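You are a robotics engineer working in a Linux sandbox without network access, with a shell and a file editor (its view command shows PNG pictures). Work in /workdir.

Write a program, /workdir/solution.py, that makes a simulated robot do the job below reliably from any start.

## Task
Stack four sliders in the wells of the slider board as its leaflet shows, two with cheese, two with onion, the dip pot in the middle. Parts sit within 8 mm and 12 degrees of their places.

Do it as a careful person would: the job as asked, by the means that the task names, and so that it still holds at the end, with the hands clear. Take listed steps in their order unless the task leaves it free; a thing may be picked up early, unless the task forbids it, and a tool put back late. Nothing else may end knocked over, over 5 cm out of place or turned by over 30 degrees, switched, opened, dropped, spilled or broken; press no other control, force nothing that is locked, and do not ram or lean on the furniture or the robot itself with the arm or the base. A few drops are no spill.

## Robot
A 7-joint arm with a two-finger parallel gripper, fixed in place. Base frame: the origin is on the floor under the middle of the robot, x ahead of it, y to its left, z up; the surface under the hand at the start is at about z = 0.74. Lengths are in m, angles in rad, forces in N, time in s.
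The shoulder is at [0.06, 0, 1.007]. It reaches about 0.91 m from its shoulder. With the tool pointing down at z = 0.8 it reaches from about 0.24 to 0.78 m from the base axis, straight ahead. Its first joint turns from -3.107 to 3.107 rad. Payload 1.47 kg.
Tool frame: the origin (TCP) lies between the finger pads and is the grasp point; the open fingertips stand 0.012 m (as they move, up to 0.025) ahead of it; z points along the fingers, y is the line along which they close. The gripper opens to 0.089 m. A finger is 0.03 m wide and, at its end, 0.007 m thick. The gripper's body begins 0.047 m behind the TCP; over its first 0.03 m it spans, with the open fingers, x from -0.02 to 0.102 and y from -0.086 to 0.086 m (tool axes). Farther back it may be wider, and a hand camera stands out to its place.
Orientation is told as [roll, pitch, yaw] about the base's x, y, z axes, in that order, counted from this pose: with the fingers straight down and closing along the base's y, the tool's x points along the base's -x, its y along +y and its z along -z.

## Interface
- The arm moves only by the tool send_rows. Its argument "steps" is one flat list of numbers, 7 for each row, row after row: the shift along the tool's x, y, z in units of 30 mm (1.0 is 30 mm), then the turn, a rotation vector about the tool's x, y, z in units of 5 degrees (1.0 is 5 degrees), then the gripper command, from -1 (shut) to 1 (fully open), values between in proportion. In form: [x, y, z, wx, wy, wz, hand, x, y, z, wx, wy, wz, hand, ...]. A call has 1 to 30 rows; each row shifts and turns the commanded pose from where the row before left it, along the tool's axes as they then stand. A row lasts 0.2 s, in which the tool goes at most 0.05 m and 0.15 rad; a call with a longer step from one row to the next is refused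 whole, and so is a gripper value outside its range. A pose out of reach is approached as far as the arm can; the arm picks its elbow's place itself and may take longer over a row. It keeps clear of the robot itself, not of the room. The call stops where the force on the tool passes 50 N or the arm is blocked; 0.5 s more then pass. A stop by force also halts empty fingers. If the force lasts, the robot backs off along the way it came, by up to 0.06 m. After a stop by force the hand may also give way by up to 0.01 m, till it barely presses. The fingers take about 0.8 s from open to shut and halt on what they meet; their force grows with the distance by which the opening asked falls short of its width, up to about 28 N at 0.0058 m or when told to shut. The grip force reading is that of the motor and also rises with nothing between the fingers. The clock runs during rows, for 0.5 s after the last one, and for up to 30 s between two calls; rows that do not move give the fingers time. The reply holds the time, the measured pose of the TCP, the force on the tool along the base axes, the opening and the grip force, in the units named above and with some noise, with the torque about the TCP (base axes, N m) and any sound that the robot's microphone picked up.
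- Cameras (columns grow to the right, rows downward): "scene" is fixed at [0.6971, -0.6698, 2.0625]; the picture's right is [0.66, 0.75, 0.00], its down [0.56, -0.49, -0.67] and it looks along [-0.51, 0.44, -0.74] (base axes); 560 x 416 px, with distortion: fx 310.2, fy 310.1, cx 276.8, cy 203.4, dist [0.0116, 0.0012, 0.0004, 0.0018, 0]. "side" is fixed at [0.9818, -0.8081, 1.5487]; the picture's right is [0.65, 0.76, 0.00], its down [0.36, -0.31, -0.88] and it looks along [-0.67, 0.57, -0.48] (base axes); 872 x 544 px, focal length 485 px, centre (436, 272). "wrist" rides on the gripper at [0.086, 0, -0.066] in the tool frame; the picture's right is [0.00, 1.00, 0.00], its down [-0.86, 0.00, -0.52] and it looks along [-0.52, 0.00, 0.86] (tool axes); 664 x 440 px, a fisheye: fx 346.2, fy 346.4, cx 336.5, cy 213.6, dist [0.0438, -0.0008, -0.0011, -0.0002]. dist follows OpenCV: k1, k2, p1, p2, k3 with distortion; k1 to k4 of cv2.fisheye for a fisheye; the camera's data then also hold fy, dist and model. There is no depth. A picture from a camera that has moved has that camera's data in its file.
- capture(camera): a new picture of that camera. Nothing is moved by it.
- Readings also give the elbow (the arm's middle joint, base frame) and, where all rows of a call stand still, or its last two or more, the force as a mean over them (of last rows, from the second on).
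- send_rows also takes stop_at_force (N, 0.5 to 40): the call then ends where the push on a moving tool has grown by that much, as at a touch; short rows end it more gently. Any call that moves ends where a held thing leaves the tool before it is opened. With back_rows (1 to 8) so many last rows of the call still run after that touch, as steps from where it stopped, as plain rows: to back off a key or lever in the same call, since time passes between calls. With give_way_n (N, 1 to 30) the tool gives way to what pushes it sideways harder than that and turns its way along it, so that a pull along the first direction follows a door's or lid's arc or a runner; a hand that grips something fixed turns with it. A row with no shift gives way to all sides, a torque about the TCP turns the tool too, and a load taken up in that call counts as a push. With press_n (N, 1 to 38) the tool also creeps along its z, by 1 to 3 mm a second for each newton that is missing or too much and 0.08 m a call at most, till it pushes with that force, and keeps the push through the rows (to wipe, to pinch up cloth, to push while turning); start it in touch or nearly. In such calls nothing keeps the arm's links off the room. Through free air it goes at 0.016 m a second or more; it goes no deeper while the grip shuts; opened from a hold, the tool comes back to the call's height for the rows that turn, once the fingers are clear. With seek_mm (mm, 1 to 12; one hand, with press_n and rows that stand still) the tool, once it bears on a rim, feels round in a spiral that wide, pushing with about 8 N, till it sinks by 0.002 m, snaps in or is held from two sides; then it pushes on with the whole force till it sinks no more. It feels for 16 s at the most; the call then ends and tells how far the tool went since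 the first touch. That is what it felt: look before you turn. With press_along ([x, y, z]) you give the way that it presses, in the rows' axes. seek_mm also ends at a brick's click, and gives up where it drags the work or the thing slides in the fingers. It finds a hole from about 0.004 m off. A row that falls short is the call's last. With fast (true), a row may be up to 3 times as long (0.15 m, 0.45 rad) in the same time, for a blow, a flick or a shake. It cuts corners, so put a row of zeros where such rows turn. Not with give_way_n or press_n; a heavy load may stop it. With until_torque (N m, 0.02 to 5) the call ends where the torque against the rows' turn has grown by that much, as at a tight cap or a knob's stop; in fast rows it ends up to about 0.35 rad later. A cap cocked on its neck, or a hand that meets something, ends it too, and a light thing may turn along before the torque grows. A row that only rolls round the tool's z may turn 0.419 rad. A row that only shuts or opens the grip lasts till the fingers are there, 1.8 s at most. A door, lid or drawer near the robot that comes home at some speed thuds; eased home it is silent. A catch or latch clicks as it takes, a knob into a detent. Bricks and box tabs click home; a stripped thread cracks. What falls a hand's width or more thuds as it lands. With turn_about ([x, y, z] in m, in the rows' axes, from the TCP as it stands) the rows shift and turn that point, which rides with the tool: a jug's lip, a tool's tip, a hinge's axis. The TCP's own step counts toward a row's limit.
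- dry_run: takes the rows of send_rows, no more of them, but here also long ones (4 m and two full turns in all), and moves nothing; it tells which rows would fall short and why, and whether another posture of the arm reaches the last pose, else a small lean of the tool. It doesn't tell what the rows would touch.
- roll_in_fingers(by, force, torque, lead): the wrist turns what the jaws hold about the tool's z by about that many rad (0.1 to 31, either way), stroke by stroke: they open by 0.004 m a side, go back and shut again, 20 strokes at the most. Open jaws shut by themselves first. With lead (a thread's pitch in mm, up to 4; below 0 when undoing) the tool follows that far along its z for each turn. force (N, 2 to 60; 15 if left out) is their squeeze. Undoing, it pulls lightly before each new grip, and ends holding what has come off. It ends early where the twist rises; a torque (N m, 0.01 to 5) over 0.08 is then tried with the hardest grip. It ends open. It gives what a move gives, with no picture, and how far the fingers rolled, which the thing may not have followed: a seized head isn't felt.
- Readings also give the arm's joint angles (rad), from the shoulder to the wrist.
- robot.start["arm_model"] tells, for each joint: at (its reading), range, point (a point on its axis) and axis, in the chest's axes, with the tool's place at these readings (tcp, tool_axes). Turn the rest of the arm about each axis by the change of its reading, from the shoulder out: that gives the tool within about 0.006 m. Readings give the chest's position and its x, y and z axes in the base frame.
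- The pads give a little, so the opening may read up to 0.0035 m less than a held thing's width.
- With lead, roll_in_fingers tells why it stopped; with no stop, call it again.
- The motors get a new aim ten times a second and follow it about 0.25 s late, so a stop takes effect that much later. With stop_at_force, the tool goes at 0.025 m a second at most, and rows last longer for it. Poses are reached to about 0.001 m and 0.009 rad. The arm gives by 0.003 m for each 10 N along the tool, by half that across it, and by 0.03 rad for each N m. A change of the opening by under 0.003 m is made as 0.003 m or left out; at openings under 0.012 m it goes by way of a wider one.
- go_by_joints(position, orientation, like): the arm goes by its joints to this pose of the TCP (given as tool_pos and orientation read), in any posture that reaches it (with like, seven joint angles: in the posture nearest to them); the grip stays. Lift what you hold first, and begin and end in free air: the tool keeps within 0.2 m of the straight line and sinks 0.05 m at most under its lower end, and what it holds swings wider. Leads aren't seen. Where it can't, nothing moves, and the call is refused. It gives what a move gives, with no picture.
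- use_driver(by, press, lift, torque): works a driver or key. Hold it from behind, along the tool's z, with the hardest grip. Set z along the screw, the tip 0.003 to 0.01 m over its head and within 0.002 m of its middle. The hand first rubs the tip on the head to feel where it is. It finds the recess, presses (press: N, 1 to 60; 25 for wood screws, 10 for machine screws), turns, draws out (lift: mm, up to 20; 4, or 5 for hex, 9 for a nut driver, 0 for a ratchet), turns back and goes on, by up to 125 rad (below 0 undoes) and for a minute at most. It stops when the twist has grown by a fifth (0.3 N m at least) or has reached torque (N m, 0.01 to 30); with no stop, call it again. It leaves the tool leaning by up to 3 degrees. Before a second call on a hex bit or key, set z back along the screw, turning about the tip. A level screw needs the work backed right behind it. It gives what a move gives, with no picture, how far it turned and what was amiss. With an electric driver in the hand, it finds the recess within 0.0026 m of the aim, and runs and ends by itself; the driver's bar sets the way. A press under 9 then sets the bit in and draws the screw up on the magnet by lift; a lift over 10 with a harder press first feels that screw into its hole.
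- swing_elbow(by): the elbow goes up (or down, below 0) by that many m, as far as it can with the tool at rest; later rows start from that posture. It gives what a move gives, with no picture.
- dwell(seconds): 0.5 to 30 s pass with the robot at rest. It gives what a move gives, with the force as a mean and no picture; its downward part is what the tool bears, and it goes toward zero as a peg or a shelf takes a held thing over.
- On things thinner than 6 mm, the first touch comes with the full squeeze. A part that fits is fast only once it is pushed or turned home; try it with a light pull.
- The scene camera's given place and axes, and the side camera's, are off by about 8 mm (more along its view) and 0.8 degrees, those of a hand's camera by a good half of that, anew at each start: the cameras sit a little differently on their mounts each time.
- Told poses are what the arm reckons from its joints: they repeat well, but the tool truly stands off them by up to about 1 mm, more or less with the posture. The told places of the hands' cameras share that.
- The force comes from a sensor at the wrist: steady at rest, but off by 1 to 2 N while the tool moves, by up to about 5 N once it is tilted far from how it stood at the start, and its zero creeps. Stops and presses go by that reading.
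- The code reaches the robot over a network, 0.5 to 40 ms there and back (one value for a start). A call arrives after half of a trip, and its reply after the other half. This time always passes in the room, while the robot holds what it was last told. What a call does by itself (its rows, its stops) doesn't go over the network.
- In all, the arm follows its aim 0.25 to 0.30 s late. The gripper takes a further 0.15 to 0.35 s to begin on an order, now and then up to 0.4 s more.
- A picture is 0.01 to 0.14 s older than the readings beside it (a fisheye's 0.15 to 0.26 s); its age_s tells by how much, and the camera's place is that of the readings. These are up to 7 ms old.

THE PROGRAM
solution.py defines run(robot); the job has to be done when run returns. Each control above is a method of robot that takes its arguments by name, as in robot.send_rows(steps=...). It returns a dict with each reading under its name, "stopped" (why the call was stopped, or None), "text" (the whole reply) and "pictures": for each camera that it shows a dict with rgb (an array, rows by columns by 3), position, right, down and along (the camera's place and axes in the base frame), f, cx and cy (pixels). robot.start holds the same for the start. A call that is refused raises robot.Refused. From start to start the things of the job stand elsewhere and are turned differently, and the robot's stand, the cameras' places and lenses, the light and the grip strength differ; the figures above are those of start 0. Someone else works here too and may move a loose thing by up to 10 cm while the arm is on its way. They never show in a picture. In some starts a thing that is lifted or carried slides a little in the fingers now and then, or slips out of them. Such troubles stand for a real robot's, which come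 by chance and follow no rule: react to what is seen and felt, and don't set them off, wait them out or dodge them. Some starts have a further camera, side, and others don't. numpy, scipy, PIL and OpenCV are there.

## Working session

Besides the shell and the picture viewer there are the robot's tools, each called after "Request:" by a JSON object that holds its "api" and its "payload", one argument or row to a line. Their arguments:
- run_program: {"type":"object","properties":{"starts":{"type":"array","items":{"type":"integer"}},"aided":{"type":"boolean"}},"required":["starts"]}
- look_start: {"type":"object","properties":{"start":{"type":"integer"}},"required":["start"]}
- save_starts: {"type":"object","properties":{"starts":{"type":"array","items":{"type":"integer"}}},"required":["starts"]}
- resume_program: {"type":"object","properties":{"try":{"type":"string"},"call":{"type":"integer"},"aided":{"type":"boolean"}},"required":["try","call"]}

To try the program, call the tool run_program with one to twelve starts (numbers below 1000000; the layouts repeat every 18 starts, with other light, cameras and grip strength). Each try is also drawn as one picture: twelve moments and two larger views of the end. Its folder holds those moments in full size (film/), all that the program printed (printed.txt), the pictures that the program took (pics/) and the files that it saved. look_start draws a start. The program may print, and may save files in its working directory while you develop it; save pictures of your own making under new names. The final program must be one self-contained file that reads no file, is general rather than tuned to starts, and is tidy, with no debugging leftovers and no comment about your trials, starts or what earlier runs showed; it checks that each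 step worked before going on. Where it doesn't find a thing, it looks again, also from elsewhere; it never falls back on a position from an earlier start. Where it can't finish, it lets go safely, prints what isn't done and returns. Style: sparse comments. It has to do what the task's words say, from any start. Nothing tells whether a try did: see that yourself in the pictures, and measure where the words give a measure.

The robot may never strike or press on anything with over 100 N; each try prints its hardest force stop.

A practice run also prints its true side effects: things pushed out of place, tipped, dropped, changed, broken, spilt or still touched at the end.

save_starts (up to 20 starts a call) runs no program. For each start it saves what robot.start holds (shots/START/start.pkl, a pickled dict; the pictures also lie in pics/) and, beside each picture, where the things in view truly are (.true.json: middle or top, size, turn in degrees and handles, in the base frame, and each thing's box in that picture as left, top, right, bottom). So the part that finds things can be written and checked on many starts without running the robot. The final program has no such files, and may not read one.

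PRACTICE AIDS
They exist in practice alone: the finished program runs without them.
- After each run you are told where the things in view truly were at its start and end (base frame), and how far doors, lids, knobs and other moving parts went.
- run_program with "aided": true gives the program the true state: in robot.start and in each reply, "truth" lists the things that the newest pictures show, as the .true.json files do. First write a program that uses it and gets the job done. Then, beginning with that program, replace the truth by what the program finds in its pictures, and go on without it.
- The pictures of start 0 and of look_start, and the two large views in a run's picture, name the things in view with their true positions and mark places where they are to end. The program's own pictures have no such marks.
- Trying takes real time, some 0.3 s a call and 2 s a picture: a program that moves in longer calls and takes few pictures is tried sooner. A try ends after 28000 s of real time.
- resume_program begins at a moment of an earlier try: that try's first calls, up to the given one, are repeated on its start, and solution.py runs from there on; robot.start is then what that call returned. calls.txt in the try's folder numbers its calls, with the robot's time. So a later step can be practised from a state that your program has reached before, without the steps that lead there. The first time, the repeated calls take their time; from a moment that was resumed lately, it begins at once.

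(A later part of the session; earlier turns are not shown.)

View /workdir/v/a.png

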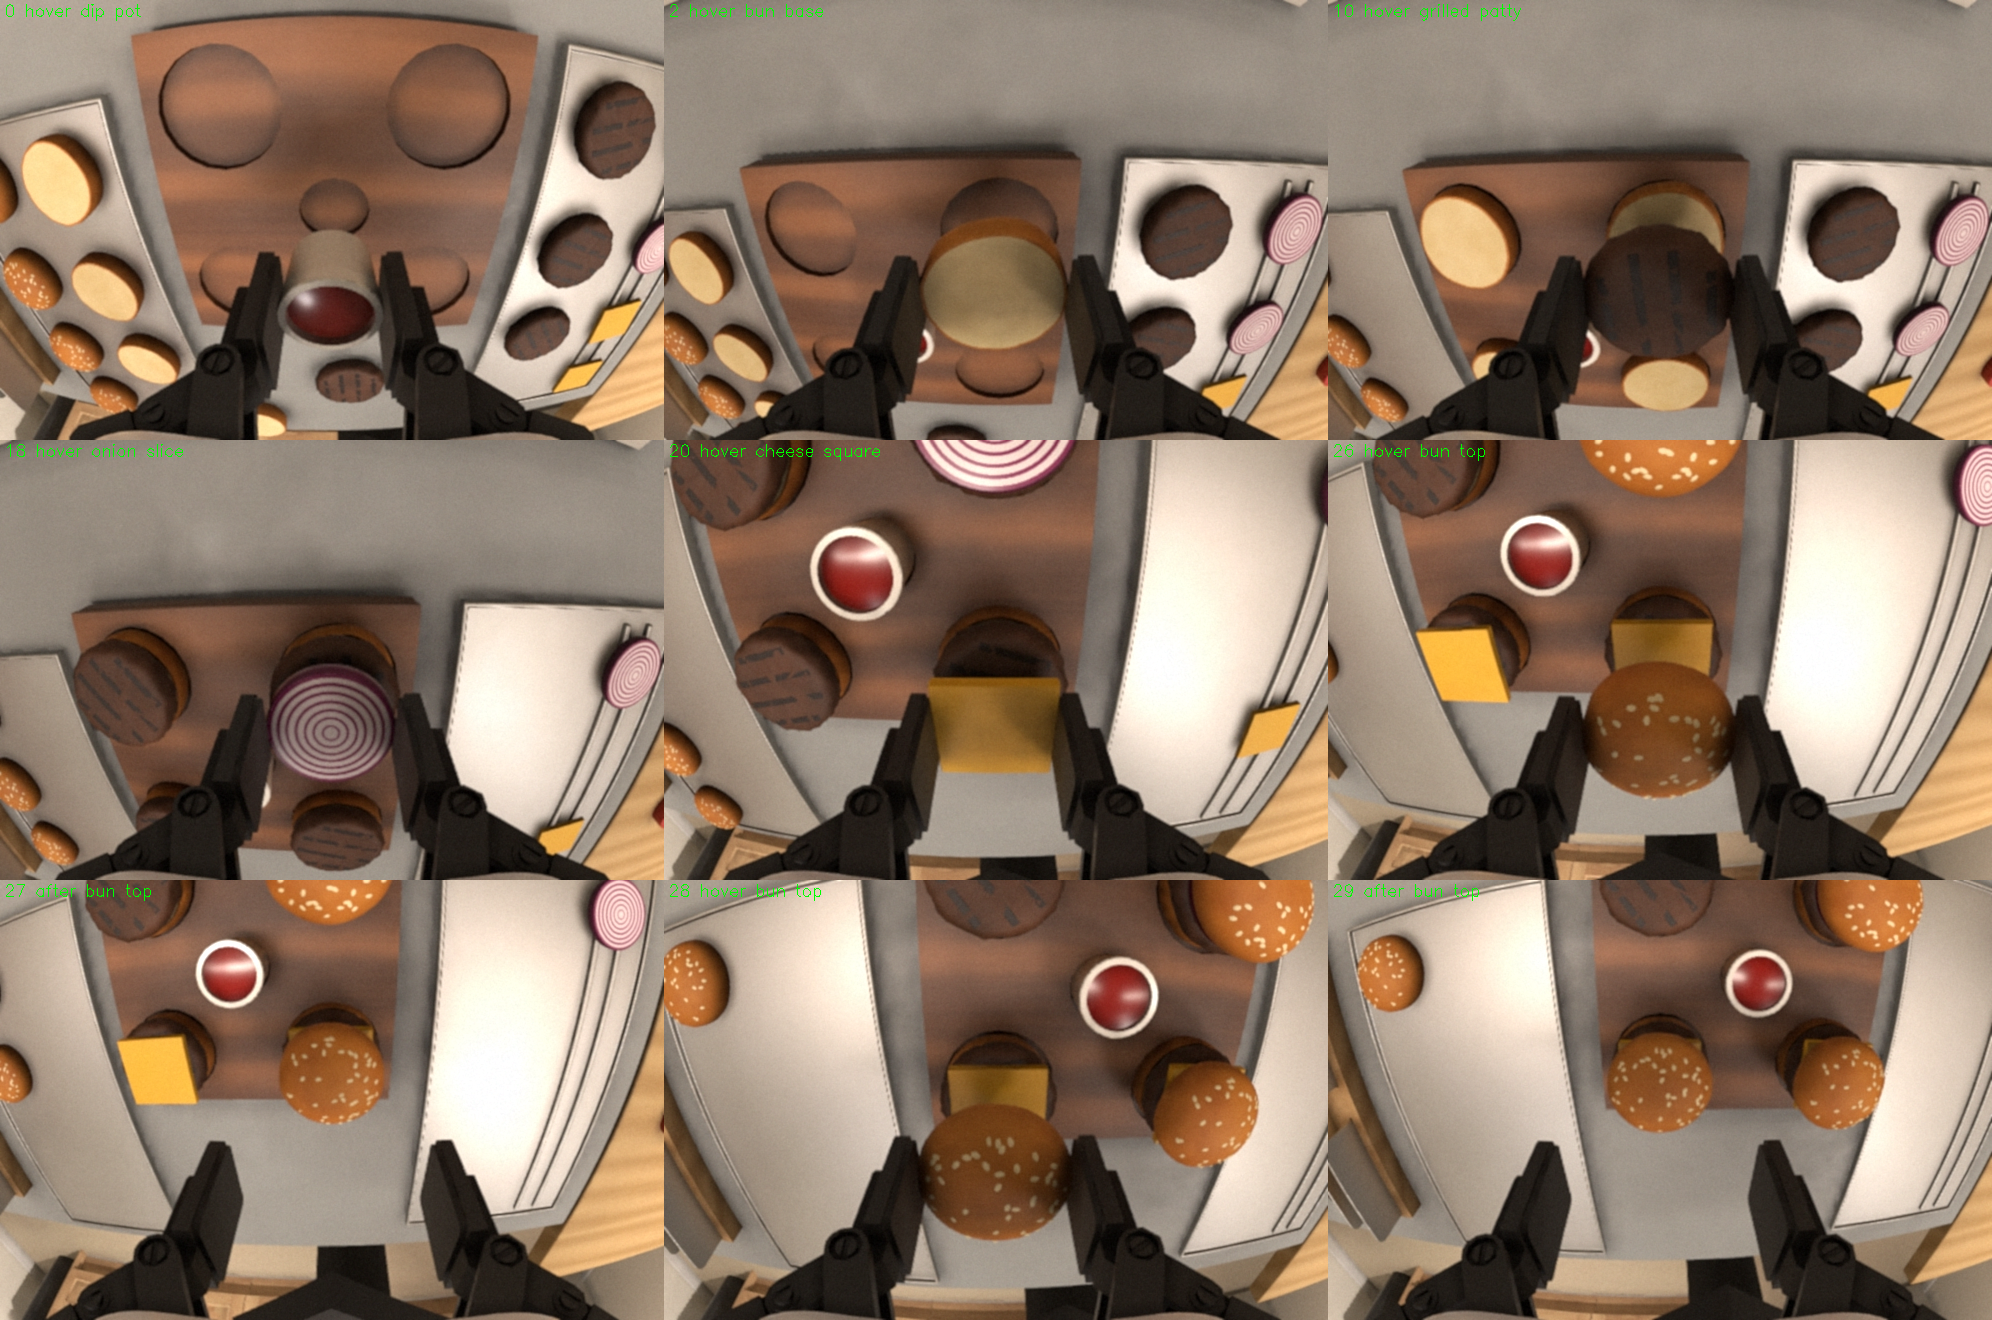

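```bash
cd /workdir; mkdir -p src; cat > src/a_vision.py <<'E'
import cv2
import numpy as np
from scipy.spatial.transform import Rotation

TABLE = 0.74
MM = 0.001


def turn(vector):
    return cv2.Rodrigues(np.asarray(vector, float))[0]


def about_z(angle):
    return turn([0, 0, angle])


def unit(angle):
    return np.stack([np.cos(angle), np.sin(angle), 0 * np.asarray(angle)], -1)


def tip_length(opening):
    """How far the fingertips stand ahead of the TCP."""
    return np.sqrt(0.055 ** 2 - (opening / 2 - 0.0089) ** 2) - 0.0297


class Eye:
    """The wrist camera: its mount on the tool and its colour cast."""

    def __init__(self, picture, position, rotation):
        axes = np.array([picture['right'], picture['down'], picture['along']]).T
        self.place = rotation.T @ (picture['position'] - position)
        self.axes = Rotation.from_matrix(rotation.T @ axes).as_matrix()
        self.error = np.zeros(6)


class View:
    """A picture as brightness, redness and yellowness, with the table's grey at (1, 0, 0)."""

    def __init__(self, picture, eye=None, position=None, rotation=None, opening=None, cast=None):
        self.picture, self.eye, self.position, self.rotation = picture, eye, position, rotation
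        rgb = np.asarray(picture['rgb'], np.float32)
        grey = cv2.blur(rgb, (5, 5))[::3, ::3].reshape(-1, 3) + 1
        grey = grey[(grey.max(1) < 240) & (grey.min(1) > 50) & (grey.min(1) > 0.75 * grey.max(1))]
        grey = grey if len(grey) > 200 else np.full((1, 3), 130.0)
        self.cast = np.median(grey / grey[:, 1:2], 0) if cast is None else cast
        r, g, b = np.moveaxis(rgb / (self.cast * np.median(grey[:, 1])).astype(np.float32), -1, 0)
        self.image = cv2.GaussianBlur(np.dstack([(r + g + b) / 3, r - g, g - b]), (0, 0), 0.8)
        self.free = np.ones(rgb.shape[:2], np.uint8)
        self.free[:3] = self.free[-3:] = self.free[:, :3] = self.free[:, -3:] = 0
        if eye is not None:
            self.mask_fingers(opening)

    def camera(self):
        if self.eye is None:
            p = self.picture
            return np.array(p['position']), np.array([p['right'], p['down'], p['along']]).T
        eye = self.eye
        return (self.position + self.rotation @ (eye.place + eye.error[:3]),
                self.rotation @ turn(eye.error[3:]) @ eye.axes)

    def project(self, points):
        place, axes = self.camera()
        p = self.picture
        x, y, z = np.moveaxis((points - place) @ axes, -1, 0)
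        r = np.hypot(x, y) + 1e-9
        a = np.arctan2(r, z)
        if self.eye is None:
            a = np.tan(np.minimum(a, 1.4))
        else:
            a = a * np.polyval([*p['dist'][3::-1], 1], np.minimum(a, 1.5) ** 2)
        return np.stack([p['cx'] + p['f'] * a * x / r, p['cy'] + p.get('fy', p['f']) * a * y / r], -1)

    def mask_fingers(self, opening):
        tip, half = tip_length(opening), opening / 2
        for side in (-1, 1):
            for ys, zs in (((0, 0.012), (tip - 0.01, tip + 0.002)), ((0, 0.019), (tip - 0.05, tip - 0.008)),
                           ((-0.004, 0.034), (tip - 0.07, tip - 0.04)), ((0.01, 0.06), (-0.06, -0.04))):
                box = [[x, side * (half + y), z] for x in (-0.017, 0.017) for y in ys for z in zs]
                pixels = self.project(self.position + np.array(box) @ self.rotation.T)
                cv2.fillConvexPoly(self.free, cv2.convexHull(np.round(pixels).astype(np.int32)), 0)

    def read(self, pixels):
        """The colours at these pixels, and whether they can be seen."""
        flat = np.float32(pixels).reshape(-1, pixels.shape[-2], 2)
        colours = cv2.remap(self.image, flat, None, cv2.INTER_LINEAR, borderMode=cv2.BORDER_REPLICATE)
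        seen = cv2.remap(self.free, flat, None, cv2.INTER_NEAREST)
        return colours.reshape(*pixels.shape[:-1], 3), seen.reshape(pixels.shape[:-1]) > 0

    def plan(self, centre, half, z, step):
        """The picture as seen from above on a level plane: points, colours, seen."""
        ticks = np.arange(-half, half + step / 2, step)
        x, y = np.meshgrid(centre[0] + ticks, centre[1] + ticks)
        points = np.dstack([x, y, np.full_like(x, z)])
        return (points, *self.read(self.project(points)))
E
cat > data.py <<'E'
import pickle,numpy as np,cv2,glob
np.set_printoptions(suppress=True,linewidth=200,precision=3)
S6=[0,1,2,3,4,5,6,7,8,9,10,12]; S7=[11,13,14,15,16,17]
def load(s): return pickle.load(open(f'runs/{"006" if s in S6 else "007"}_start{s}/log.pkl','rb'))
def lib(*names):
    g={}
    exec(compile('\n'.join(open(f).read() for n in names for f in glob.glob(f'src/{n}_*.py')),'lib','exec'),g); return g
def mosaic(ims,n=3,name='v/a.png'):
    ims=list(ims)
    while len(ims)%n: ims.append(ims[0]*0)
    cv2.imwrite(name,np.vstack([np.hstack(ims[i:i+n]) for i in range(0,len(ims),n)]))
E
cat > t1.py <<'E'
from data import *
globals().update(lib('a'))
ims=[]
for s,k in [(0,2),(3,2),(12,2),(15,0),(15,2),(15,29),(13,0),(16,18),(17,2)]:
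    L=load(s); l=L[k]; eye=Eye(l['pic'],l['p'],l['R']); v=View(l['pic'],eye,l['p'],l['R'],l['w'])
    im=l['pic']['rgb'][:,:,::-1].copy(); c,_=cv2.findContours(v.free,cv2.RETR_LIST,cv2.CHAIN_APPROX_NONE); cv2.drawContours(im,c,-1,(0,255,0),1); ims.append(im[200:])
mosaic(ims)
E
python t1.py
```

```text
(no output)
```

View /workdir/v/a.png

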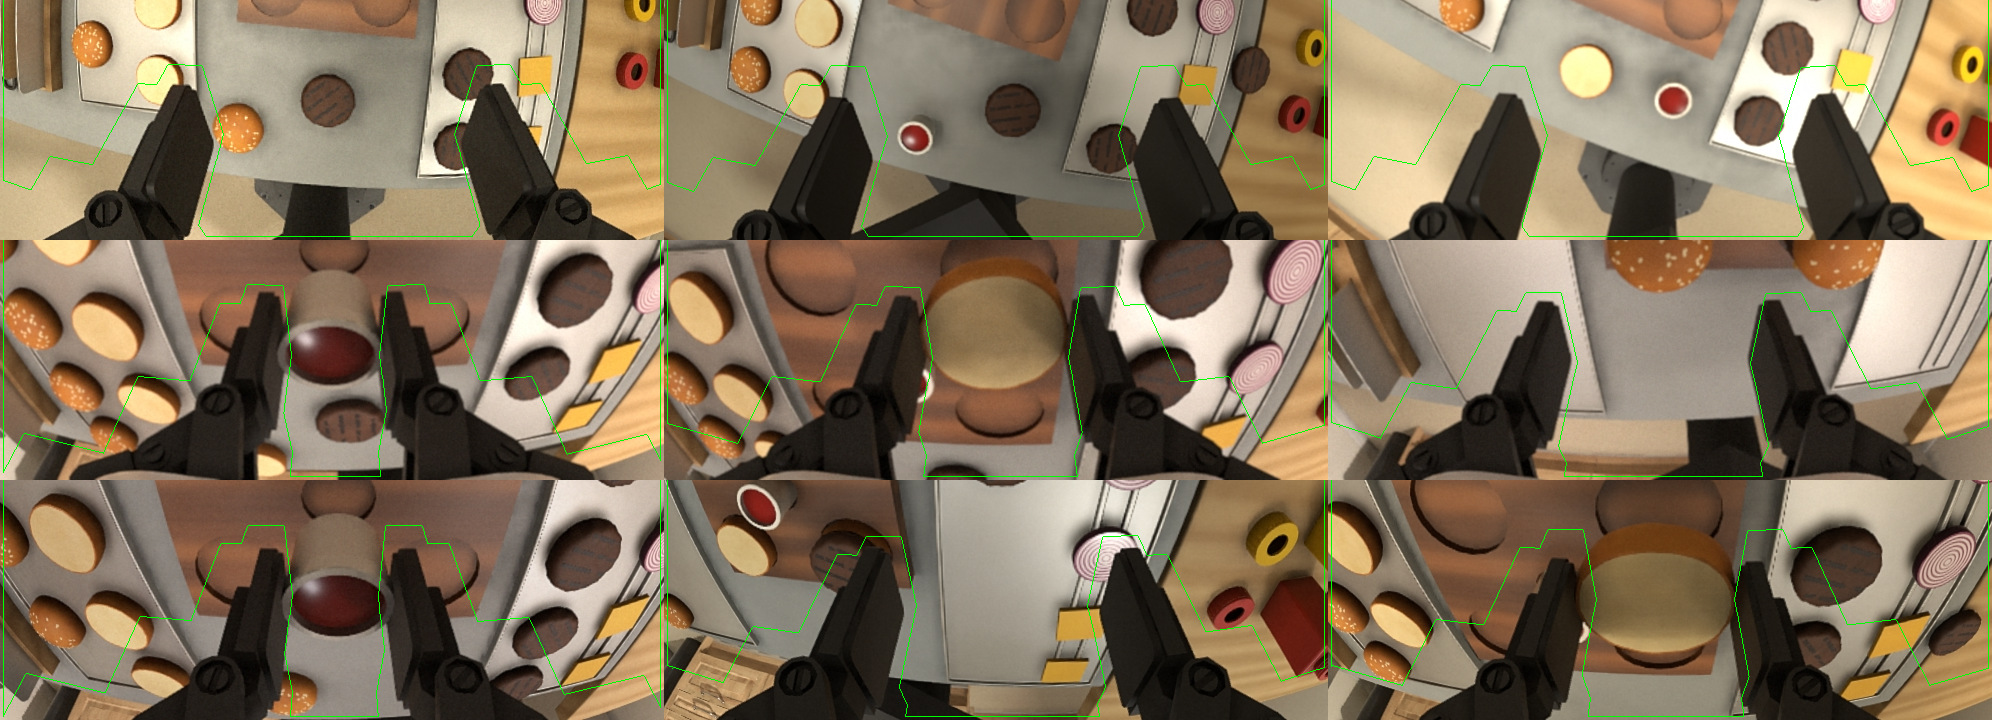

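```bash
cd /workdir; cat > src/b_fit.py <<'E'


# Shapes are (radius, height) profiles in mm; for squares the radius is half the side.
SHAPES = {
    'board': [(90, 0), (90, 17)],
    'pot': [(16, 0), (18, 30)],
    'base': [(26.5, 0), (28, 3), (28, 16)],
    'patty': [(26, 0), (27.5, 3), (27.5, 11), (26, 14)],
    'cheese': [(22, 0), (22, 5)],
    'onion': [(25, 0), (25, 7)],
    'top': [(27, 0), (28, 3), (28, 7), (27, 11.5), (24.2, 16), (19.8, 19.7), (14, 22.6), (7, 24.4), (1, 25)],
}
SQUARE = ('board', 'cheese')
# Edges within the outline: radius, height, and how the colour changes outward.
RINGS = {
    'pot': [(15, 30, (1, 0, 0)), (18, 30, (-1, 0, 0))],
    'base': [(27, 16, (-0.7, 0.7, 0))],
    'onion': [(23.5, 7, (-1, 0, 0))],
}
WEIGHTS = np.array([0.5, 1, 1], np.float32)


class Thing:
    """A thing's pose: x, y, z of its foot, its lean about x and y, and its yaw."""

    def __init__(self, kind, foot, yaw=0.0):
        self.kind, self.pose = kind, np.array([*foot, 0, 0, yaw], float)
        self.profile = np.array(SHAPES[kind]) * MM
        self.radius, self.height = self.profile.max(0)
        self.support = 0.0

    def copy(self):
        other = Thing(self.kind, self.foot)
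        other.pose, other.support = self.pose.copy(), self.support
        return other

    @property
    def foot(self):
        return self.pose[:3]

    @property
    def lean(self):
        return np.hypot(*self.pose[3:5])

    @property
    def rotation(self):
        return turn([*self.pose[3:5], 0]) @ about_z(self.pose[5])

    def world(self, points):
        return self.foot + points @ self.rotation.T

    def outline(self, view):
        """Points of the visible edges in the thing's frame, their outward ways and colour changes."""
        camera = (view.camera()[0] - self.foot) @ self.rotation
        if self.kind in SQUARE:
            count = 24 if self.kind == 'board' else 14
            out = np.repeat(unit(np.arange(4) * np.pi / 2), count, 0)
            slide = np.cross([0, 0, 1], out) * np.tile(np.linspace(-0.9, 0.9, count), 4)[:, None] * self.radius
        else:
            out = unit(np.arange(60) * np.pi / 30)
            slide = 0 * out
        radii, heights = self.profile.T
        reach = (radii - (out @ camera)[:, None]) / np.maximum(camera[2] - heights, 0.01)
        radii, heights = self.profile[reach.argmax(1)].T
        points = [out * radii[:, None] + slide + np.outer(heights, [0, 0, 1])]
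        changes = [0 * out]
        for radius, height, change in RINGS.get(self.kind, []):
            points.append((out * radius + [0, 0, height]) * MM)
            changes.append(0 * out + change)
        if self.kind == 'pot':
            points, changes = points[1:], changes[1:]
        return np.vstack(points), np.vstack([out] * len(points)), np.vstack(changes)


def edge_strength(view, pixels, normals, changes):
    outer, seen_outer = view.read(pixels + normals)
    inner, seen_inner = view.read(pixels - normals)
    step = outer - inner
    strength = np.where(changes.any(-1), np.maximum((step * changes).sum(-1), 0) * 0.5,
                        np.linalg.norm(step * WEIGHTS, axis=-1))
    return strength / (0.3 + (outer[..., 0] + inner[..., 0]) * 0.35), seen_outer & seen_inner


def edge_lines(thing, view):
    points, out, changes = thing.outline(view)
    pixels = view.project(thing.world(points))
    along = view.project(thing.world(points + np.cross([0, 0, MM], out))) - pixels
    normals = along[:, ::-1] * [-1, 1] / np.linalg.norm(along, axis=1, keepdims=True)
    return points, pixels, normals, changes


def find_edges(thing, view, width):
    """The edge nearest to each outline point, within so many pixels."""
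    points, pixels, normals, changes = edge_lines(thing, view)
    offsets = np.arange(-width, width + 0.1, 0.5)
    strength, seen = edge_strength(view, pixels[:, None] + offsets[:, None] * normals[:, None],
                                   normals[:, None], changes[:, None])
    left, middle, right = strength[:, :-2], strength[:, 1:-1], strength[:, 2:]
    peaks = (middle >= left) & (middle > right)
    best = (peaks * middle * np.exp(-(offsets[1:-1] / width) ** 2)).argmax(1)
    rows = np.arange(len(best))
    left, middle, right = left[rows, best], middle[rows, best], right[rows, best]
    offset = offsets[1:-1][best] + 0.25 * (left - right) / np.minimum(left - 2 * middle + right, -1e-9)
    seen = seen.all(1)
    weight = (seen & peaks[rows, best]) * np.clip((middle - 0.02) / 0.05, 0, 1)
    offset = np.where(weight > 0, offset, 0)
    return points, pixels + offset[:, None] * normals, normals, weight, seen


def adjust(things, views, spread, eye=None, widths=(5, 3, 2.5)):
    """Fit the poses, and with an eye its mount too, to the edges; spread is how far each may stray."""
    states = [thing.pose for thing in things] + ([eye.error] if eye else [])
    spread = np.concatenate([np.ravel(spread), [0.01] * 3 + [0.012] * 3 if eye else []])
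    prior = np.concatenate(states)
    free = np.flatnonzero(spread)

    def put(values):
        for state, part in zip(states, values.reshape(-1, 6)):
            state[:] = part

    def misses():
        return [((view.project(thing.world(points)) - pixels) * normals).sum(1)
                for thing, view, (points, pixels, normals, _, _) in pairs]

    for width in widths:
        pairs = [(thing, view, find_edges(thing, view, width)) for thing in things for view in views]
        weight = np.concatenate([edges[3] for _, _, edges in pairs])
        values, miss, slopes = np.concatenate(states), np.concatenate(misses()), []
        for index in free:
            put(values + 1e-5 * (np.arange(len(values)) == index))
            slopes.append((np.concatenate(misses()) - miss) / 1e-5 * spread[index])
        slopes, strayed, step = np.array(slopes).T, (values - prior)[free] / spread[free], np.zeros(len(free))
        for scale in (width / 2, width / 3, 0.7, 0.7):
            weighted = slopes.T * weight * 0.3 / (1 + ((miss + slopes @ step) / scale) ** 2)
            step = -np.linalg.solve(weighted @ slopes + np.eye(len(free)), weighted @ miss + strayed)
        values[free] += step * spread[free]
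        put(values)
    for thing in things:
        marks = [(edges[3] * np.exp(-(miss / 2) ** 2), edges[4])
                 for (other, _, edges), miss in zip(pairs, misses()) if other is thing]
        hits, seen = np.concatenate(marks, 1)
        thing.support = hits.sum() / max(seen.sum(), 0.5 * len(seen) / len(views))


def slide_onto(thing, view, reach, axes=None, turns=(0,)):
    """Shift the thing, within reach, to where its outline lies best on edges."""
    ticks = np.linspace(-reach, reach, 2 * min(int(reach / (0.8 * MM)), 15) + 1)
    shifts = np.stack(np.meshgrid(ticks, ticks), -1).reshape(-1, 2) @ (np.eye(3)[:2] if axes is None else axes)
    start, best = thing.pose.copy(), (-1, None)
    for angle in turns:
        thing.pose[5] = start[5] + angle
        points, _, normals, changes = edge_lines(thing, view)
        strength, seen = edge_strength(view, view.project(thing.world(points) + shifts[:, None]), normals, changes)
        scores = (np.where(seen, strength / (strength + 0.1), 0.15)).mean(1)
        if scores.max() > best[0]:
            best = scores.max(), thing.pose + [*shifts[scores.argmax()], 0, 0, 0]
    thing.pose[:] = best[1]
    return best[0]
E
cat > t2.py <<'E'
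from data import *
import time
globals().update(lib('a','b'))
res={}; ims=[]
for s in S6:
    L=load(s); eye=Eye(L[0]['pic'],L[0]['p'],L[0]['R']); V=[View(l['pic'],eye,l['p'],l['R'],l['w']) for l in L]
    t=L[2]['truth'][0]; b=Thing('board',[*t['centre'][:2],0.74],np.radians(t['yaw']))
    t0=time.time()
    use=[V[i] for i in (1,2,3,4,5,6)]
    adjust([b],use,[0.02,0.02,0.002,0,0,0.1],eye,widths=(25,15,8,5,3,2.5))
    print(s,'board err',(b.foot-[*t['centre'][:2],0.74])*1000,'yaw %.2f'%(np.degrees(b.pose[5])-t['yaw']),'sup %.2f'%b.support,'eye',eye.error[:3]*1000,np.degrees(eye.error[3:]),'%.1fs'%(time.time()-t0),'bias',np.mean([l['pic']['position']-l['p']-l['R']@[.086,0,-.066] for l in L],0)*1000)
    res[s]=(eye.place,eye.axes,eye.error.copy(),b.pose.copy())
    out=[]
    for v in use:
        P,px,n,w,seen=find_edges(b,v,3); m=-((v.project(b.world(P))-px)*n).sum(1)
        for sel in (P[:,2]>0.01,P[:,2]<0.01):
            k=sel&(w>0.5); out.append('%5.2f/%.2f(%2d)'%(np.median(m[k]),m[k].std(),k.sum()) if k.sum()>3 else ' '*14)
    print('    ',*out)
pickle.dump(res,open('cal.pkl','wb'))
E
python t2.py
```

```text
0 board err [-0.695  0.099 -1.185] yaw 0.12 sup 0.95 eye [-0.168  0.478  3.446] [-0.367 -0.099 -0.33 ] 0.1s bias [-0.803  0.033  0.618]
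      0.01/0.26(72) -1.28/0.20(24) -0.20/0.32(96)                -0.09/0.31(72) -0.99/0.14(24) -0.05/0.37(82)                -0.03/0.21(67)                -0.08/0.33(67)               
1 board err [ 0.474 -0.15  -0.585] yaw 0.02 sup 0.96 eye [-0.107  0.186  8.438] [-0.085 -0.295  0.64 ] 0.1s bias [-0.293 -0.73   0.709]
     -0.10/0.22(71) -0.40/0.19(24)  0.12/0.25(96)                -0.07/0.11(48) -0.83/0.27(48)  0.20/0.43(86)                -0.09/0.19(71)                -0.30/0.33(70)               
2 board err [ 0.185 -0.262  0.119] yaw -0.17 sup 0.97 eye [-3.128  0.603  2.633] [-0.906  0.316  0.077] 0.1s bias [-0.084 -0.783  0.599]
     -0.23/0.15(72) -0.93/0.18(24) -0.13/0.26(96)                -0.22/0.17(48) -0.55/0.19(48)  0.26/0.22(87)                -0.09/0.16(68)                -0.05/0.22(66)               
3 board err [-0.965  0.06  -0.114] yaw 0.31 sup 0.97 eye [-1.746  0.355  9.404] [ 0.26   0.473 -0.023] 0.1s bias [-0.976  0.172  0.574]
     -0.08/0.22(72) -1.00/0.20(24) -0.11/0.21(96)                -0.17/0.17(48) -0.68/0.23(48)  0.13/0.25(79)                -0.11/0.15(70)                 0.09/0.22(67)               
4 board err [-0.036  0.306  0.346] yaw -0.20 sup 0.97 eye [-3.161  0.217  1.708] [ 0.278  0.434 -0.083] 0.1s bias [0.751 1.076 0.673]
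     -0.20/0.13(72) -0.83/0.12(24) -0.03/0.18(96)                -0.06/0.13(48) -0.65/0.31(48)  0.17/0.20(88)                -0.07/0.21(71)                -0.08/0.17(70)               
5 board err [-0.344 -0.4   -0.522] yaw 0.10 sup 0.94 eye [ 1.761 -1.008  5.001] [-0.337 -0.018 -0.017] 0.1s bias [ 0.278 -0.498  0.456]
     -0.22/0.27(72) -1.44/0.16(24) -0.14/0.27(96)                -0.04/0.19(48) -0.78/0.49(47)  0.10/0.28(85)                -0.09/0.22(71)                 0.02/0.28(67)               
6 board err [-0.169  0.298  0.334] yaw 0.45 sup 0.97 eye [-0.596  4.911  5.227] [ 0.05  -0.334  0.206] 0.1s bias [0.191 1.262 0.651]
     -0.10/0.14(72) -0.79/0.15(24) -0.12/0.19(96)                -0.04/0.19(48) -0.64/0.30(48)  0.25/0.29(89)                -0.17/0.26(71)                -0.02/0.23(69)               
7 board err [ 0.252  0.453 -0.863] yaw 0.44 sup 0.96 eye [-1.564 -0.801  2.165] [-0.266 -0.221 -0.593] 0.1s bias [ 0.829 -0.227  0.568]
     -0.30/0.24(72) -1.02/0.13(24) -0.12/0.26(96)                -0.12/0.13(48) -0.62/0.15(44)  0.14/0.31(88)                -0.11/0.24(70)                 0.06/0.31(66)               
8 board err [ 0.85  -0.443  0.395] yaw -0.05 sup 0.95 eye [ 6.047  6.397 -5.736] [ 0.029 -0.102 -0.085] 0.1s bias [0.591 0.655 0.463]
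      0.11/0.31(72) -1.09/0.13(24) -0.15/0.15(96)                 0.23/0.18(48) -0.90/0.38(48) -0.05/0.28(89)                -0.27/0.29(74)                 0.06/0.38(72)               
9 board err [-0.389  0.231 -0.753] yaw -0.39 sup 0.97 eye [ 5.751 -2.188 -3.083] [ 0.249 -0.508  0.023] 0.1s bias [-0.599  0.237  0.63 ]
     -0.12/0.16(72) -0.97/0.18(24) -0.11/0.19(96)                -0.18/0.24(72) -0.64/0.11(24)  0.11/0.26(82)                -0.09/0.17(70)                 0.02/0.20(69)               
10 board err [-0.581  0.369  0.176] yaw 0.53 sup 0.96 eye [2.239 1.751 3.904] [-0.205 -0.341  0.466] 0.1s bias [1.002 0.144 0.507]
     -0.09/0.19(72) -0.82/0.15(24)  0.02/0.20(96)                -0.15/0.16(48) -0.61/0.59(48)  0.27/0.36(88)                -0.03/0.23(73)                -0.25/0.19(69)               
12 board err [-0.99  -0.117 -0.935] yaw -0.04 sup 0.95 eye [ 0.322 -0.561  5.851] [ 0.121 -0.129  0.014] 0.1s bias [ 0.628 -0.273  0.532]
     -0.01/0.32(72) -1.35/0.18(24) -0.09/0.26(96)                -0.09/0.17(48) -0.70/0.41(47)  0.04/0.27(85)                -0.10/0.19(71)                -0.07/0.20(68)               
```

```bash
cd /workdir; python - <<'E'
import re
s=open('src/b_fit.py').read()
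s=s.replace("'board': [(90, 0), (90, 17)],","'board': [(90, 17)],")
open('src/b_fit.py','w').write(s)
E
python t2.py | cut -c1-170 | awk 'NR%2==1 || NR<6'
cat > t3.py <<'E'
from data import *
import collections
globals().update(lib('a','b'))
K={'dip pot':'pot','bun base':'base','grilled patty':'patty','cheese square':'cheese','onion slice':'onion','bun top':'top'}
cal=pickle.load(open('cal.pkl','rb')); acc=collections.defaultdict(list); err=collections.defaultdict(list)
for s in S6:
    L=load(s); eye=Eye(L[0]['pic'],L[0]['p'],L[0]['R']); eye.error[:]=cal[s][2]; V=[View(l['pic'],eye,l['p'],l['R'],l['w']) for l in L]
    dz=cal[s][3][2]-0.74
    for l,v in list(zip(L,V))[4:]:
        for t in l['truth'][1:]:
            th=Thing(K[t['name']],[*t['centre'][:2],t['foot_top_z'][0]+dz],np.radians(t['yaw']))
            c=v.camera()[0]; 
            if np.hypot(*(c-th.foot)[:2])>0.16: continue
            P,px,n,w,seen=find_edges(th,v,3)
            if seen.mean()<0.98: continue
            f0=th.foot.copy(); slide_onto(th,v,0.004); adjust([th],[v],[.005,.005,0,0,0,0.1*(th.kind=='cheese')])
            P,px,n,w,seen=find_edges(th,v,3); out=P*[1,1,0]/np.linalg.norm(P[:,:2],axis=1,keepdims=True)
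            g=((v.project(th.world(P+out*MM))-v.project(th.world(P)))*n).sum(1); assert (g>0).all()
            m=((px-v.project(th.world(P)))*n).sum(1)/g
            for p,mm,ww in zip(P,m,w):
                if ww>0.5: acc[th.kind,round(p[2]*1000,1),round(np.hypot(*p[:2])*1000,1) if th.kind!='cheese' else 22].append(mm)
            d=(th.foot-f0)[:2]*1000; u=(th.foot-c)[:2]; u/=np.linalg.norm(u)
            z=th.copy(); adjust([z],[v],[.005,.005,.01,0,0,0.1*(th.kind=='cheese')])
            err[th.kind].append([d@u,d[0]*u[1]-d[1]*u[0],th.support,(z.foot[2]-f0[2])*1000])
for k in sorted(acc): print(k,len(acc[k]),'%.2f sd %.2f'%(np.median(acc[k]),np.std(acc[k])))
for k,e in err.items(): e=np.array(e); print(k,len(e),'mean',e.mean(0),'sd',e.std(0),'min',e.min(0),'max',e.max(0))
E
python t3.py
```

```text
0 board err [-0.699  0.118 -1.152] yaw 0.11 sup 0.98 eye [-0.125  0.482  3.38 ] [-0.368 -0.1   -0.324] 0.1s bias [-0.803  0.033  0.618]
     -0.01/0.27(96)                -0.18/0.32(96)                -0.07/0.27(96)                -0.02/0.37(82)                -0.02/0.22(67)                -0.07/0.32(67) 
1 board err [ 0.499 -0.131 -0.556] yaw -0.06 sup 0.95 eye [-0.125  0.137  8.277] [-0.116 -0.275  0.7  ] 0.1s bias [-0.293 -0.73   0.709]
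      0.08/0.28(95)                 0.14/0.27(96)                 0.03/0.74(96)                 0.24/0.48(86)                -0.07/0.20(71)                -0.18/0.33(70) 
2 board err [ 0.194 -0.239  0.053] yaw -0.16 sup 0.98 eye [-3.208  0.635  2.577] [-0.897  0.35   0.067] 0.0s bias [-0.084 -0.783  0.599]
3 board err [-0.956  0.072 -0.189] yaw 0.32 sup 0.98 eye [-1.791  0.36   9.404] [ 0.261  0.493 -0.028] 0.1s bias [-0.976  0.172  0.574]
4 board err [-0.046  0.331  0.229] yaw -0.22 sup 0.95 eye [-3.19   0.192  1.73 ] [ 0.267  0.451 -0.069] 0.1s bias [0.751 1.076 0.673]
5 board err [-0.351 -0.383 -0.583] yaw 0.12 sup 0.98 eye [ 1.687 -1.014  5.007] [-0.336  0.006 -0.04 ] 0.1s bias [ 0.278 -0.498  0.456]
6 board err [-0.173  0.321  0.143] yaw 0.50 sup 0.95 eye [-0.714  4.924  5.275] [ 0.065 -0.289  0.173] 0.1s bias [0.191 1.262 0.651]
7 board err [ 0.238  0.478 -0.975] yaw 0.46 sup 0.98 eye [-1.653 -0.802  2.2  ] [-0.258 -0.189 -0.628] 0.1s bias [ 0.829 -0.227  0.568]
8 board err [ 0.835 -0.42   0.27 ] yaw 0.02 sup 0.97 eye [ 5.845  6.286 -5.8  ] [ 0.026 -0.039 -0.152] 0.1s bias [0.591 0.655 0.463]
9 board err [-0.374  0.246 -0.714] yaw -0.41 sup 0.98 eye [ 5.793 -2.235 -3.2  ] [ 0.232 -0.504  0.036] 0.1s bias [-0.599  0.237  0.63 ]
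10 board err [-0.593  0.382 -0.02 ] yaw 0.56 sup 0.96 eye [2.15  1.765 4.008] [-0.198 -0.311  0.44 ] 0.1s bias [1.002 0.144 0.507]
12 board err [-1.023 -0.091 -1.075] yaw -0.00 sup 0.97 eye [ 0.161 -0.589  5.912] [ 0.127 -0.085 -0.031] 0.1s bias [ 0.628 -0.273  0.532]
('base', np.float64(0.0), np.float64(26.5)) 199 -1.24 sd 0.67
('base', np.float64(3.0), np.float64(28.0)) 796 -0.54 sd 0.51
('base', np.float64(16.0), np.float64(27.0)) 2007 -0.63 sd 0.76
('base', np.float64(16.0), np.float64(28.0)) 1408 -0.73 sd 0.66
('cheese', np.float64(0.0), 22) 383 -0.34 sd 0.44
('cheese', np.float64(5.0), 22) 643 -0.39 sd 0.56
('onion', np.float64(0.0), np.float64(25.0)) 310 -0.62 sd 0.49
('onion', np.float64(7.0), np.float64(23.5)) 898 -0.46 sd 0.37
('onion', np.float64(7.0), np.float64(25.0)) 532 -0.28 sd 0.24
('patty', np.float64(0.0), np.float64(26.0)) 277 -0.12 sd 0.40
('patty', np.float64(3.0), np.float64(27.5)) 1134 0.08 sd 0.42
('patty', np.float64(11.0), np.float64(27.5)) 872 0.36 sd 0.39
('patty', np.float64(14.0), np.float64(26.0)) 1074 -0.01 sd 0.50
('pot', np.float64(30.0), np.float64(15.0)) 1377 -0.47 sd 0.23
('pot', np.float64(30.0), np.float64(18.0)) 1380 0.02 sd 0.19
('top', np.float64(0.0), np.float64(27.0)) 261 0.21 sd 0.30
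('top', np.float64(3.0), np.float64(28.0)) 496 0.10 sd 0.29
('top', np.float64(7.0), np.float64(28.0)) 239 -0.03 sd 0.24
('top', np.float64(11.5), np.float64(27.0)) 497 0.23 sd 0.27
('top', np.float64(16.0), np.float64(24.2)) 367 0.27 sd 0.48
patty 56 mean [0.313 0.119 0.891 0.63 ] sd [0.514 0.562 0.033 0.988] min [-0.834 -1.302  0.805 -2.146] max [1.408 1.251 0.94  2.636]
base 42 mean [ 0.876 -0.051  0.586 -5.474] sd [0.749 0.538 0.062 0.802] min [-0.741 -1.096  0.453 -7.344] max [ 2.177  1.245  0.725 -3.862]
top 31 mean [ 0.894 -0.378  0.927  0.909] sd [0.566 0.69  0.025 0.66 ] min [-0.452 -1.819  0.877 -0.83 ] max [2.331 1.    0.974 2.235]
pot 23 mean [ 0.11   0.005  0.908 -1.429] sd [0.51  0.459 0.035 0.797] min [-0.866 -1.112  0.812 -2.877] max [1.112 0.915 0.962 1.07 ]
cheese 19 mean [ 0.737 -0.039  0.786 -3.286] sd [0.651 0.446 0.055 1.178] min [-0.489 -0.687  0.664 -6.007] max [ 2.274  0.891  0.87  -1.543]
onion 15 mean [ 0.15  -0.079  0.804 -3.048] sd [0.495 0.487 0.032 0.359] min [-0.717 -0.857  0.736 -3.514] max [ 1.143  0.984  0.834 -2.243]
```

```bash
cd /workdir; python - <<'E'
s=open('src/b_fit.py').read()
s=s.replace("""    return strength / (0.3 + (outer[..., 0] + inner[..., 0]) * 0.35), seen_outer & seen_inner
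""","""    return strength, 0.3 + (outer[..., 0] + inner[..., 0]) * 0.35, seen_outer & seen_inner
""")
s=s.replace("""    strength, seen = edge_strength(view, pixels[:, None] + offsets[:, None] * normals[:, None],
                                   normals[:, None], changes[:, None])
""","""    strength, light, seen = edge_strength(view, pixels[:, None] + offsets[:, None] * normals[:, None],
                                          normals[:, None], changes[:, None])
    strength /= light.mean(1, keepdims=True)
""")
s=s.replace("""        strength, seen = edge_strength(view, view.project(thing.world(points) + shifts[:, None]), normals, changes)
        scores = (np.where(seen, strength / (strength + 0.1), 0.15)).mean(1)
""","""        pixels = view.project(thing.world(points) + shifts[:, None])
        strength, light, seen = edge_strength(view, pixels, normals, changes)
        scores = np.where(seen, strength / (strength + 0.1 * light), 0.15).mean(1)
""")
s=s.replace("'base': [(26.5, 0), (28, 3), (28, 16)]","'base': [(25.5, 0), (27.7, 4), (27.7, 11), (27.3, 16)]").replace("'base': [(27, 16,","'base': [(26.2, 16,").replace("(15, 30,","(14.5, 30,").replace("(23.5, 7,","(23, 7,")
open('src/b_fit.py','w').write(s)
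E
python t2.py | cut -c1-150 | awk 'NR%2==1'; python t3.py | sed 's/np.float64//g'
```

```text
0 board err [-0.742  0.124 -1.143] yaw 0.12 sup 0.98 eye [-0.22   0.451  3.553] [-0.375 -0.101 -0.324] 0.1s bias [-0.803  0.033  0.618]
1 board err [ 0.47  -0.138 -0.355] yaw -0.06 sup 0.95 eye [-0.172  0.123  8.322] [-0.117 -0.277  0.704] 0.1s bias [-0.293 -0.73   0.709]
2 board err [ 0.171 -0.249  0.238] yaw -0.14 sup 0.99 eye [-3.219  0.635  2.645] [-0.894  0.341  0.059] 0.1s bias [-0.084 -0.783  0.599]
3 board err [-0.992  0.085 -0.067] yaw 0.34 sup 0.98 eye [-1.815  0.336  9.486] [ 0.263  0.485 -0.04 ] 0.1s bias [-0.976  0.172  0.574]
4 board err [-0.064  0.311  0.397] yaw -0.21 sup 0.95 eye [-3.197  0.198  1.794] [ 0.27   0.441 -0.07 ] 0.0s bias [0.751 1.076 0.673]
5 board err [-0.383 -0.379 -0.443] yaw 0.14 sup 0.98 eye [ 1.645 -1.049  5.113] [-0.336  0.003 -0.048] 0.1s bias [ 0.278 -0.498  0.456]
6 board err [-0.209  0.312  0.284] yaw 0.51 sup 0.95 eye [-0.741  4.951  5.357] [ 0.072 -0.294  0.172] 0.1s bias [0.191 1.262 0.651]
7 board err [ 0.208  0.463 -0.877] yaw 0.48 sup 0.98 eye [-1.686 -0.806  2.308] [-0.254 -0.194 -0.636] 0.1s bias [ 0.829 -0.227  0.568]
8 board err [ 0.803 -0.403  0.42 ] yaw 0.05 sup 0.96 eye [ 5.777  6.226 -5.77 ] [ 0.028 -0.031 -0.183] 0.1s bias [0.591 0.655 0.463]
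9 board err [-0.399  0.255 -0.585] yaw -0.39 sup 0.99 eye [ 5.763 -2.208 -3.106] [ 0.243 -0.513  0.034] 0.1s bias [-0.599  0.237  0.63 ]
10 board err [-0.607  0.374  0.079] yaw 0.57 sup 0.96 eye [2.17  1.779 4.099] [-0.192 -0.322  0.443] 0.1s bias [1.002 0.144 0.507]
12 board err [-1.055 -0.082 -0.964] yaw 0.01 sup 0.97 eye [ 0.117 -0.601  6.017] [ 0.129 -0.088 -0.038] 0.1s bias [ 0.628 -0.273  0.532]
('base', (0.0), (25.5)) 147 -0.47 sd 0.41
('base', (4.0), (27.7)) 891 -0.32 sd 0.36
('base', (11.0), (27.7)) 113 0.26 sd 0.28
('base', (16.0), (26.2)) 2454 -0.36 sd 0.43
('base', (16.0), (27.3)) 1368 -0.00 sd 0.37
('cheese', (0.0), 22) 277 -0.39 sd 0.48
('cheese', (5.0), 22) 657 -0.22 sd 0.34
('onion', (0.0), (25.0)) 328 -0.51 sd 0.28
('onion', (7.0), (23.0)) 898 -0.14 sd 0.23
('onion', (7.0), (25.0)) 531 -0.23 sd 0.21
('patty', (0.0), (26.0)) 277 0.02 sd 0.39
('patty', (3.0), (27.5)) 1133 0.23 sd 0.43
('patty', (11.0), (27.5)) 872 0.51 sd 0.38
('patty', (14.0), (26.0)) 1072 0.16 sd 0.48
('pot', (30.0), (14.5)) 1377 0.23 sd 0.19
('pot', (30.0), (18.0)) 1380 -0.12 sd 0.18
('top', (0.0), (27.0)) 259 0.29 sd 0.29
('top', (3.0), (28.0)) 498 0.21 sd 0.28
('top', (7.0), (28.0)) 239 0.05 sd 0.23
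('top', (11.5), (27.0)) 497 0.35 sd 0.26
('top', (16.0), (24.2)) 367 0.42 sd 0.43
patty 56 mean [0.17  0.091 0.866 1.586] sd [0.507 0.584 0.043 0.79 ] min [-0.831 -1.372  0.757 -0.546] max [1.366 1.218 0.935 3.262]
base 42 mean [ 0.255 -0.097  0.863 -1.615] sd [0.612 0.465 0.034 0.446] min [-0.956 -1.003  0.783 -2.914] max [ 1.419  0.925  0.92  -0.792]
top 31 mean [ 0.692 -0.378  0.904  1.601] sd [0.532 0.691 0.031 0.508] min [-0.568 -1.831  0.836  0.448] max [2.043 1.003 0.965 2.496]
pot 23 mean [0.046 0.005 0.954 0.446] sd [0.496 0.436 0.017 0.477] min [-0.922 -1.031  0.926 -0.675] max [1.105 0.8   0.987 1.213]
cheese 19 mean [ 0.04   0.019  0.787 -2.772] sd [0.537 0.592 0.07  1.276] min [-0.799 -1.145  0.643 -6.3  ] max [ 1.349  1.328  0.908 -1.2  ]
onion 15 mean [ 0.139 -0.106  0.906 -1.473] sd [0.462 0.468 0.034 0.37 ] min [-0.716 -0.86   0.806 -1.995] max [ 1.039  0.755  0.939 -0.501]
```

```bash
cd /workdir; python - <<'E'
s=open('src/b_fit.py').read()
i=s.index("SHAPES = {"); j=s.index("WEIGHTS")
s=s[:i]+'''SHAPES = {
    'board': [(90, 17)],
    'pot': [(16.5, 0), (18, 30)],
    'base': [(25, 0), (27.3, 4), (27.9, 11), (27.3, 16)],
    'patty': [(26, 0), (27.7, 3), (28, 11), (26.2, 14)],
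    'cheese': [(21.7, 0), (21.8, 5)],
    'onion': [(24.5, 0), (24.8, 7)],
    'top': [(27, 0), (28.1, 3), (28.1, 7), (27.5, 11.5), (25, 16), (20.5, 19.7), (14.5, 22.6), (7, 24.4), (1, 25)],
}
SQUARE = ('board', 'cheese')
# Edges within the outline: radius, height, and how the colour changes outward.
RINGS = {
    'pot': [(14.7, 30, (1, 0, 0)), (17.9, 30, (-1, 0, 0))],
    'base': [(25.8, 16, (-0.7, 0.7, 0))],
    'onion': [(22.9, 7, (-1, 0, 0))],
    'cheese': [(21.8, 5, (0, 0, -1))],
}
'''+s[j:]
s=s.replace("points.append((out * radius + [0, 0, height]) * MM)","points.append((out * radius + [0, 0, height]) * MM + slide)")
open('src/b_fit.py','w').write(s)
E
python t3.py | sed 's/np.float64//g' | tail -n +1 | grep -v "^('top\|^('patty"
cat > t4.py <<'E'
from data import *
import collections
globals().update(lib('a','b'))
K={'dip pot':'pot','bun base':'base','grilled patty':'patty','cheese square':'cheese','onion slice':'onion','bun top':'top','slider board':'board'}
cal=pickle.load(open('cal.pkl','rb')); acc=collections.defaultdict(list)
for s in S6:
    L=load(s); eye=Eye(L[0]['pic'],L[0]['p'],L[0]['R']); eye.error[:]=cal[s][2]; V=[View(l['pic'],eye,l['p'],l['R'],l['w']) for l in L]
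    for l,v in list(zip(L,V)):
        for t in l['truth']:
            th=Thing(K[t['name']],[*t['centre'][:2],t['foot_top_z'][0]],np.radians(t['yaw']))
            if np.hypot(*(v.camera()[0]-th.foot)[:2])>0.25: continue
            g=np.stack(np.meshgrid(*[np.linspace(-1,1,21)]*2),-1).reshape(-1,2); g=g[np.hypot(*g.T)<1]*th.radius*0.7
            c,seen=v.read(v.project(th.world(np.c_[g,g[:,0]*0+th.height*(0.8 if th.kind=='top' else 1)])))
            if seen.mean()<0.98: continue
            m=np.median(c,0); acc[th.kind].append([m[0],m[1]/m[0],m[2]/m[0],np.degrees(np.arctan2(m[2],m[1])),np.hypot(*m[1:])/m[0],c[:,0].std()/m[0]])
print('L, r/L, y/L, hue, sat, rough')
for k,e in acc.items():
    e=np.array(e); print(k,len(e)); 
    for q in (0,2,50,98,100): print('   ',q,np.percentile(e,q,axis=0))
E
python t4.py
```

```text
('base', (0.0), (25.0)) 123 -0.30 sd 0.40
('base', (4.0), (27.3)) 778 -0.16 sd 0.38
('base', (11.0), (27.9)) 305 -0.03 sd 0.31
('base', (16.0), (25.8)) 2457 0.01 sd 0.34
('base', (16.0), (27.3)) 1312 0.10 sd 0.36
('cheese', (0.0), 22) 255 -0.57 sd 0.57
('cheese', (5.0), 22) 1750 0.08 sd 0.25
('onion', (0.0), (24.5)) 309 -0.07 sd 0.30
('onion', (7.0), (22.9)) 898 -0.04 sd 0.22
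('onion', (7.0), (24.8)) 557 -0.00 sd 0.22
('pot', (30.0), (14.7)) 1377 0.03 sd 0.17
('pot', (30.0), (17.9)) 1380 -0.03 sd 0.19
patty 56 mean [ 0.139  0.095  0.911 -0.009] sd [0.512 0.568 0.031 0.663] min [-0.897 -1.444  0.797 -1.954] max [1.371 1.265 0.957 1.397]
base 42 mean [ 0.022 -0.124  0.916  0.042] sd [0.602 0.478 0.033 0.349] min [-0.996 -1.056  0.807 -0.989] max [1.208 0.808 0.955 0.953]
top 31 mean [ 0.392 -0.395  0.951 -0.335] sd [0.534 0.687 0.014 0.504] min [-0.805 -1.842  0.92  -1.428] max [1.794 0.928 0.985 0.621]
pot 23 mean [0.08  0.004 0.977 0.168] sd [0.498 0.444 0.014 0.485] min [-0.873 -1.078  0.927 -0.941] max [1.177 0.81  0.993 0.987]
cheese 19 mean [-0.216  0.023  0.875  0.612] sd [0.383 0.434 0.036 0.288] min [-0.934 -0.888  0.787  0.082] max [0.587 0.754 0.953 1.027]
onion 15 mean [ 0.107 -0.11   0.951 -0.161] sd [0.474 0.464 0.034 0.347] min [-0.761 -0.862  0.841 -0.694] max [0.973 0.749 0.979 0.678]
L, r/L, y/L, hue, sat, rough
base 229
    0 [ 0.781 -0.038  0.191 61.048  0.193  0.008]
    2 [ 0.974 -0.034  0.206 62.416  0.208  0.009]
    50 [ 1.351  0.118  0.253 65.463  0.279  0.016]
    98 [ 1.539  0.141  0.292 98.065  0.323  0.06 ]
    100 [ 1.6    0.163  0.306 99.678  0.347  0.078]
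top 106
    0 [ 0.552  0.466  0.416 38.334  0.636  0.068]
    2 [ 0.617  0.479  0.421 38.908  0.644  0.072]
    50 [ 0.879  0.531  0.46  40.776  0.701  0.107]
    98 [ 1.001  0.589  0.491 43.553  0.759  0.16 ]
    100 [ 1.031  0.592  0.498 44.372  0.773  0.237]
board 79
    0 [ 0.538  0.279  0.122 23.573  0.304  0.099]
    2 [ 0.548  0.285  0.128 23.8    0.312  0.102]
    50 [ 0.63   0.34   0.168 26.512  0.374  0.131]
    98 [ 0.745  0.434  0.24  29.314  0.496  0.23 ]
    100 [ 0.775  0.437  0.241 29.857  0.497  0.267]
patty 220
    0 [ 0.247  0.242  0.081 18.505  0.255  0.018]
    2 [ 0.319  0.249  0.092 19.639  0.265  0.029]
    50 [ 0.442  0.305  0.127 22.507  0.331  0.069]
    98 [ 0.54   0.391  0.182 25.238  0.432  0.135]
    100 [ 0.592  0.426  0.209 27.246  0.474  0.164]
cheese 88
    0 [ 0.651  0.135  0.464 60.3    0.534  0.003]
    2 [ 0.707  0.181  0.5   60.417  0.57   0.004]
    50 [ 0.983  0.313  0.687 64.926  0.754  0.012]
    98 [ 1.261  0.385  0.796 76.01   0.872  0.066]
    100 [ 1.274  0.41   0.809 79.106  0.886  0.072]
onion 44
    0 [  0.907   0.063  -0.086 -46.665   0.078   0.026]
    2 [  0.961   0.072  -0.084 -37.243   0.1     0.029]
    50 [  1.223   0.151  -0.073 -24.925   0.169   0.05 ]
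    98 [  1.545   0.174  -0.049 -19.064   0.191   0.191]
    100 [  1.658   0.178  -0.045 -17.603   0.195   0.204]
pot 62
    0 [0.308 0.798 0.021 1.371 0.799 0.068]
    2 [0.338 0.882 0.024 1.432 0.883 0.085]
    50 [0.471 1.351 0.075 3.216 1.353 0.346]
    98 [0.591 1.748 0.128 4.604 1.754 0.867]
    100 [0.596 1.796 0.144 4.807 1.8   0.941]
```

```bash
cd /workdir; python - <<'E'
from data import *
L=pickle.load(open('runs/003_start0/log.pkl','rb'))
print([l['tag'] for l in L]); 
import json
for s in range(18):
    t=json.load(open(glob.glob(f'shots/{s}/pics/*scene.true.json')[0])); t=t if isinstance(t,list) else t.get('things',t)
    print(s,t[0]['centre'],t[0]['yaw'],end='; ')
print(t[0]); print(t[1])
E
ls pics v shots/3 shots/3/pics
```

```text
pics:

shots/3:
pics
start.pkl

shots/3/pics:
000_scene.json
000_scene.png
000_scene.true.json
000_side.json
000_side.png
000_side.true.json
000_wrist.json
000_wrist.png
000_wrist.true.json

v:
a.png
b.png
scene0.png
scene1.png
wrist0.png
wrist1.pngTraceback (most recent call last):
  File "<stdin>", line 3, in <module>
KeyError: 'tag'
```

Request:
{"api": "look_start", "payload": {
  "start": 3
}}

```text
time: 0.0
tool_pos: [0.4245, 0.2705, 1.0198]
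orientation: [0.0, 0.0, 0.0]
contact_force: [0.0, 0.0, 0.0]
ft_torque: [0.0, 0.0, 0.0]
grip_width: 0.0887
gripper_force: 0.1
joint angles: [0.641, -0.08, -0.003, 1.979, 0.0, 1.244, -2.503]
elbow: [0.083, 0.0169, 1.3031]
chest position: [-0.0, 0.0002, 1.0069]
chest axes: [[1.0, 0.0, 0.0], [0.0, 1.0, 0.0], [0.0, 0.0, 1.0]]
pictures: runs/010_start3/pics/000_scene.png, runs/010_start3/pics/000_wrist.png, runs/010_start3/pics/000_side.png
```

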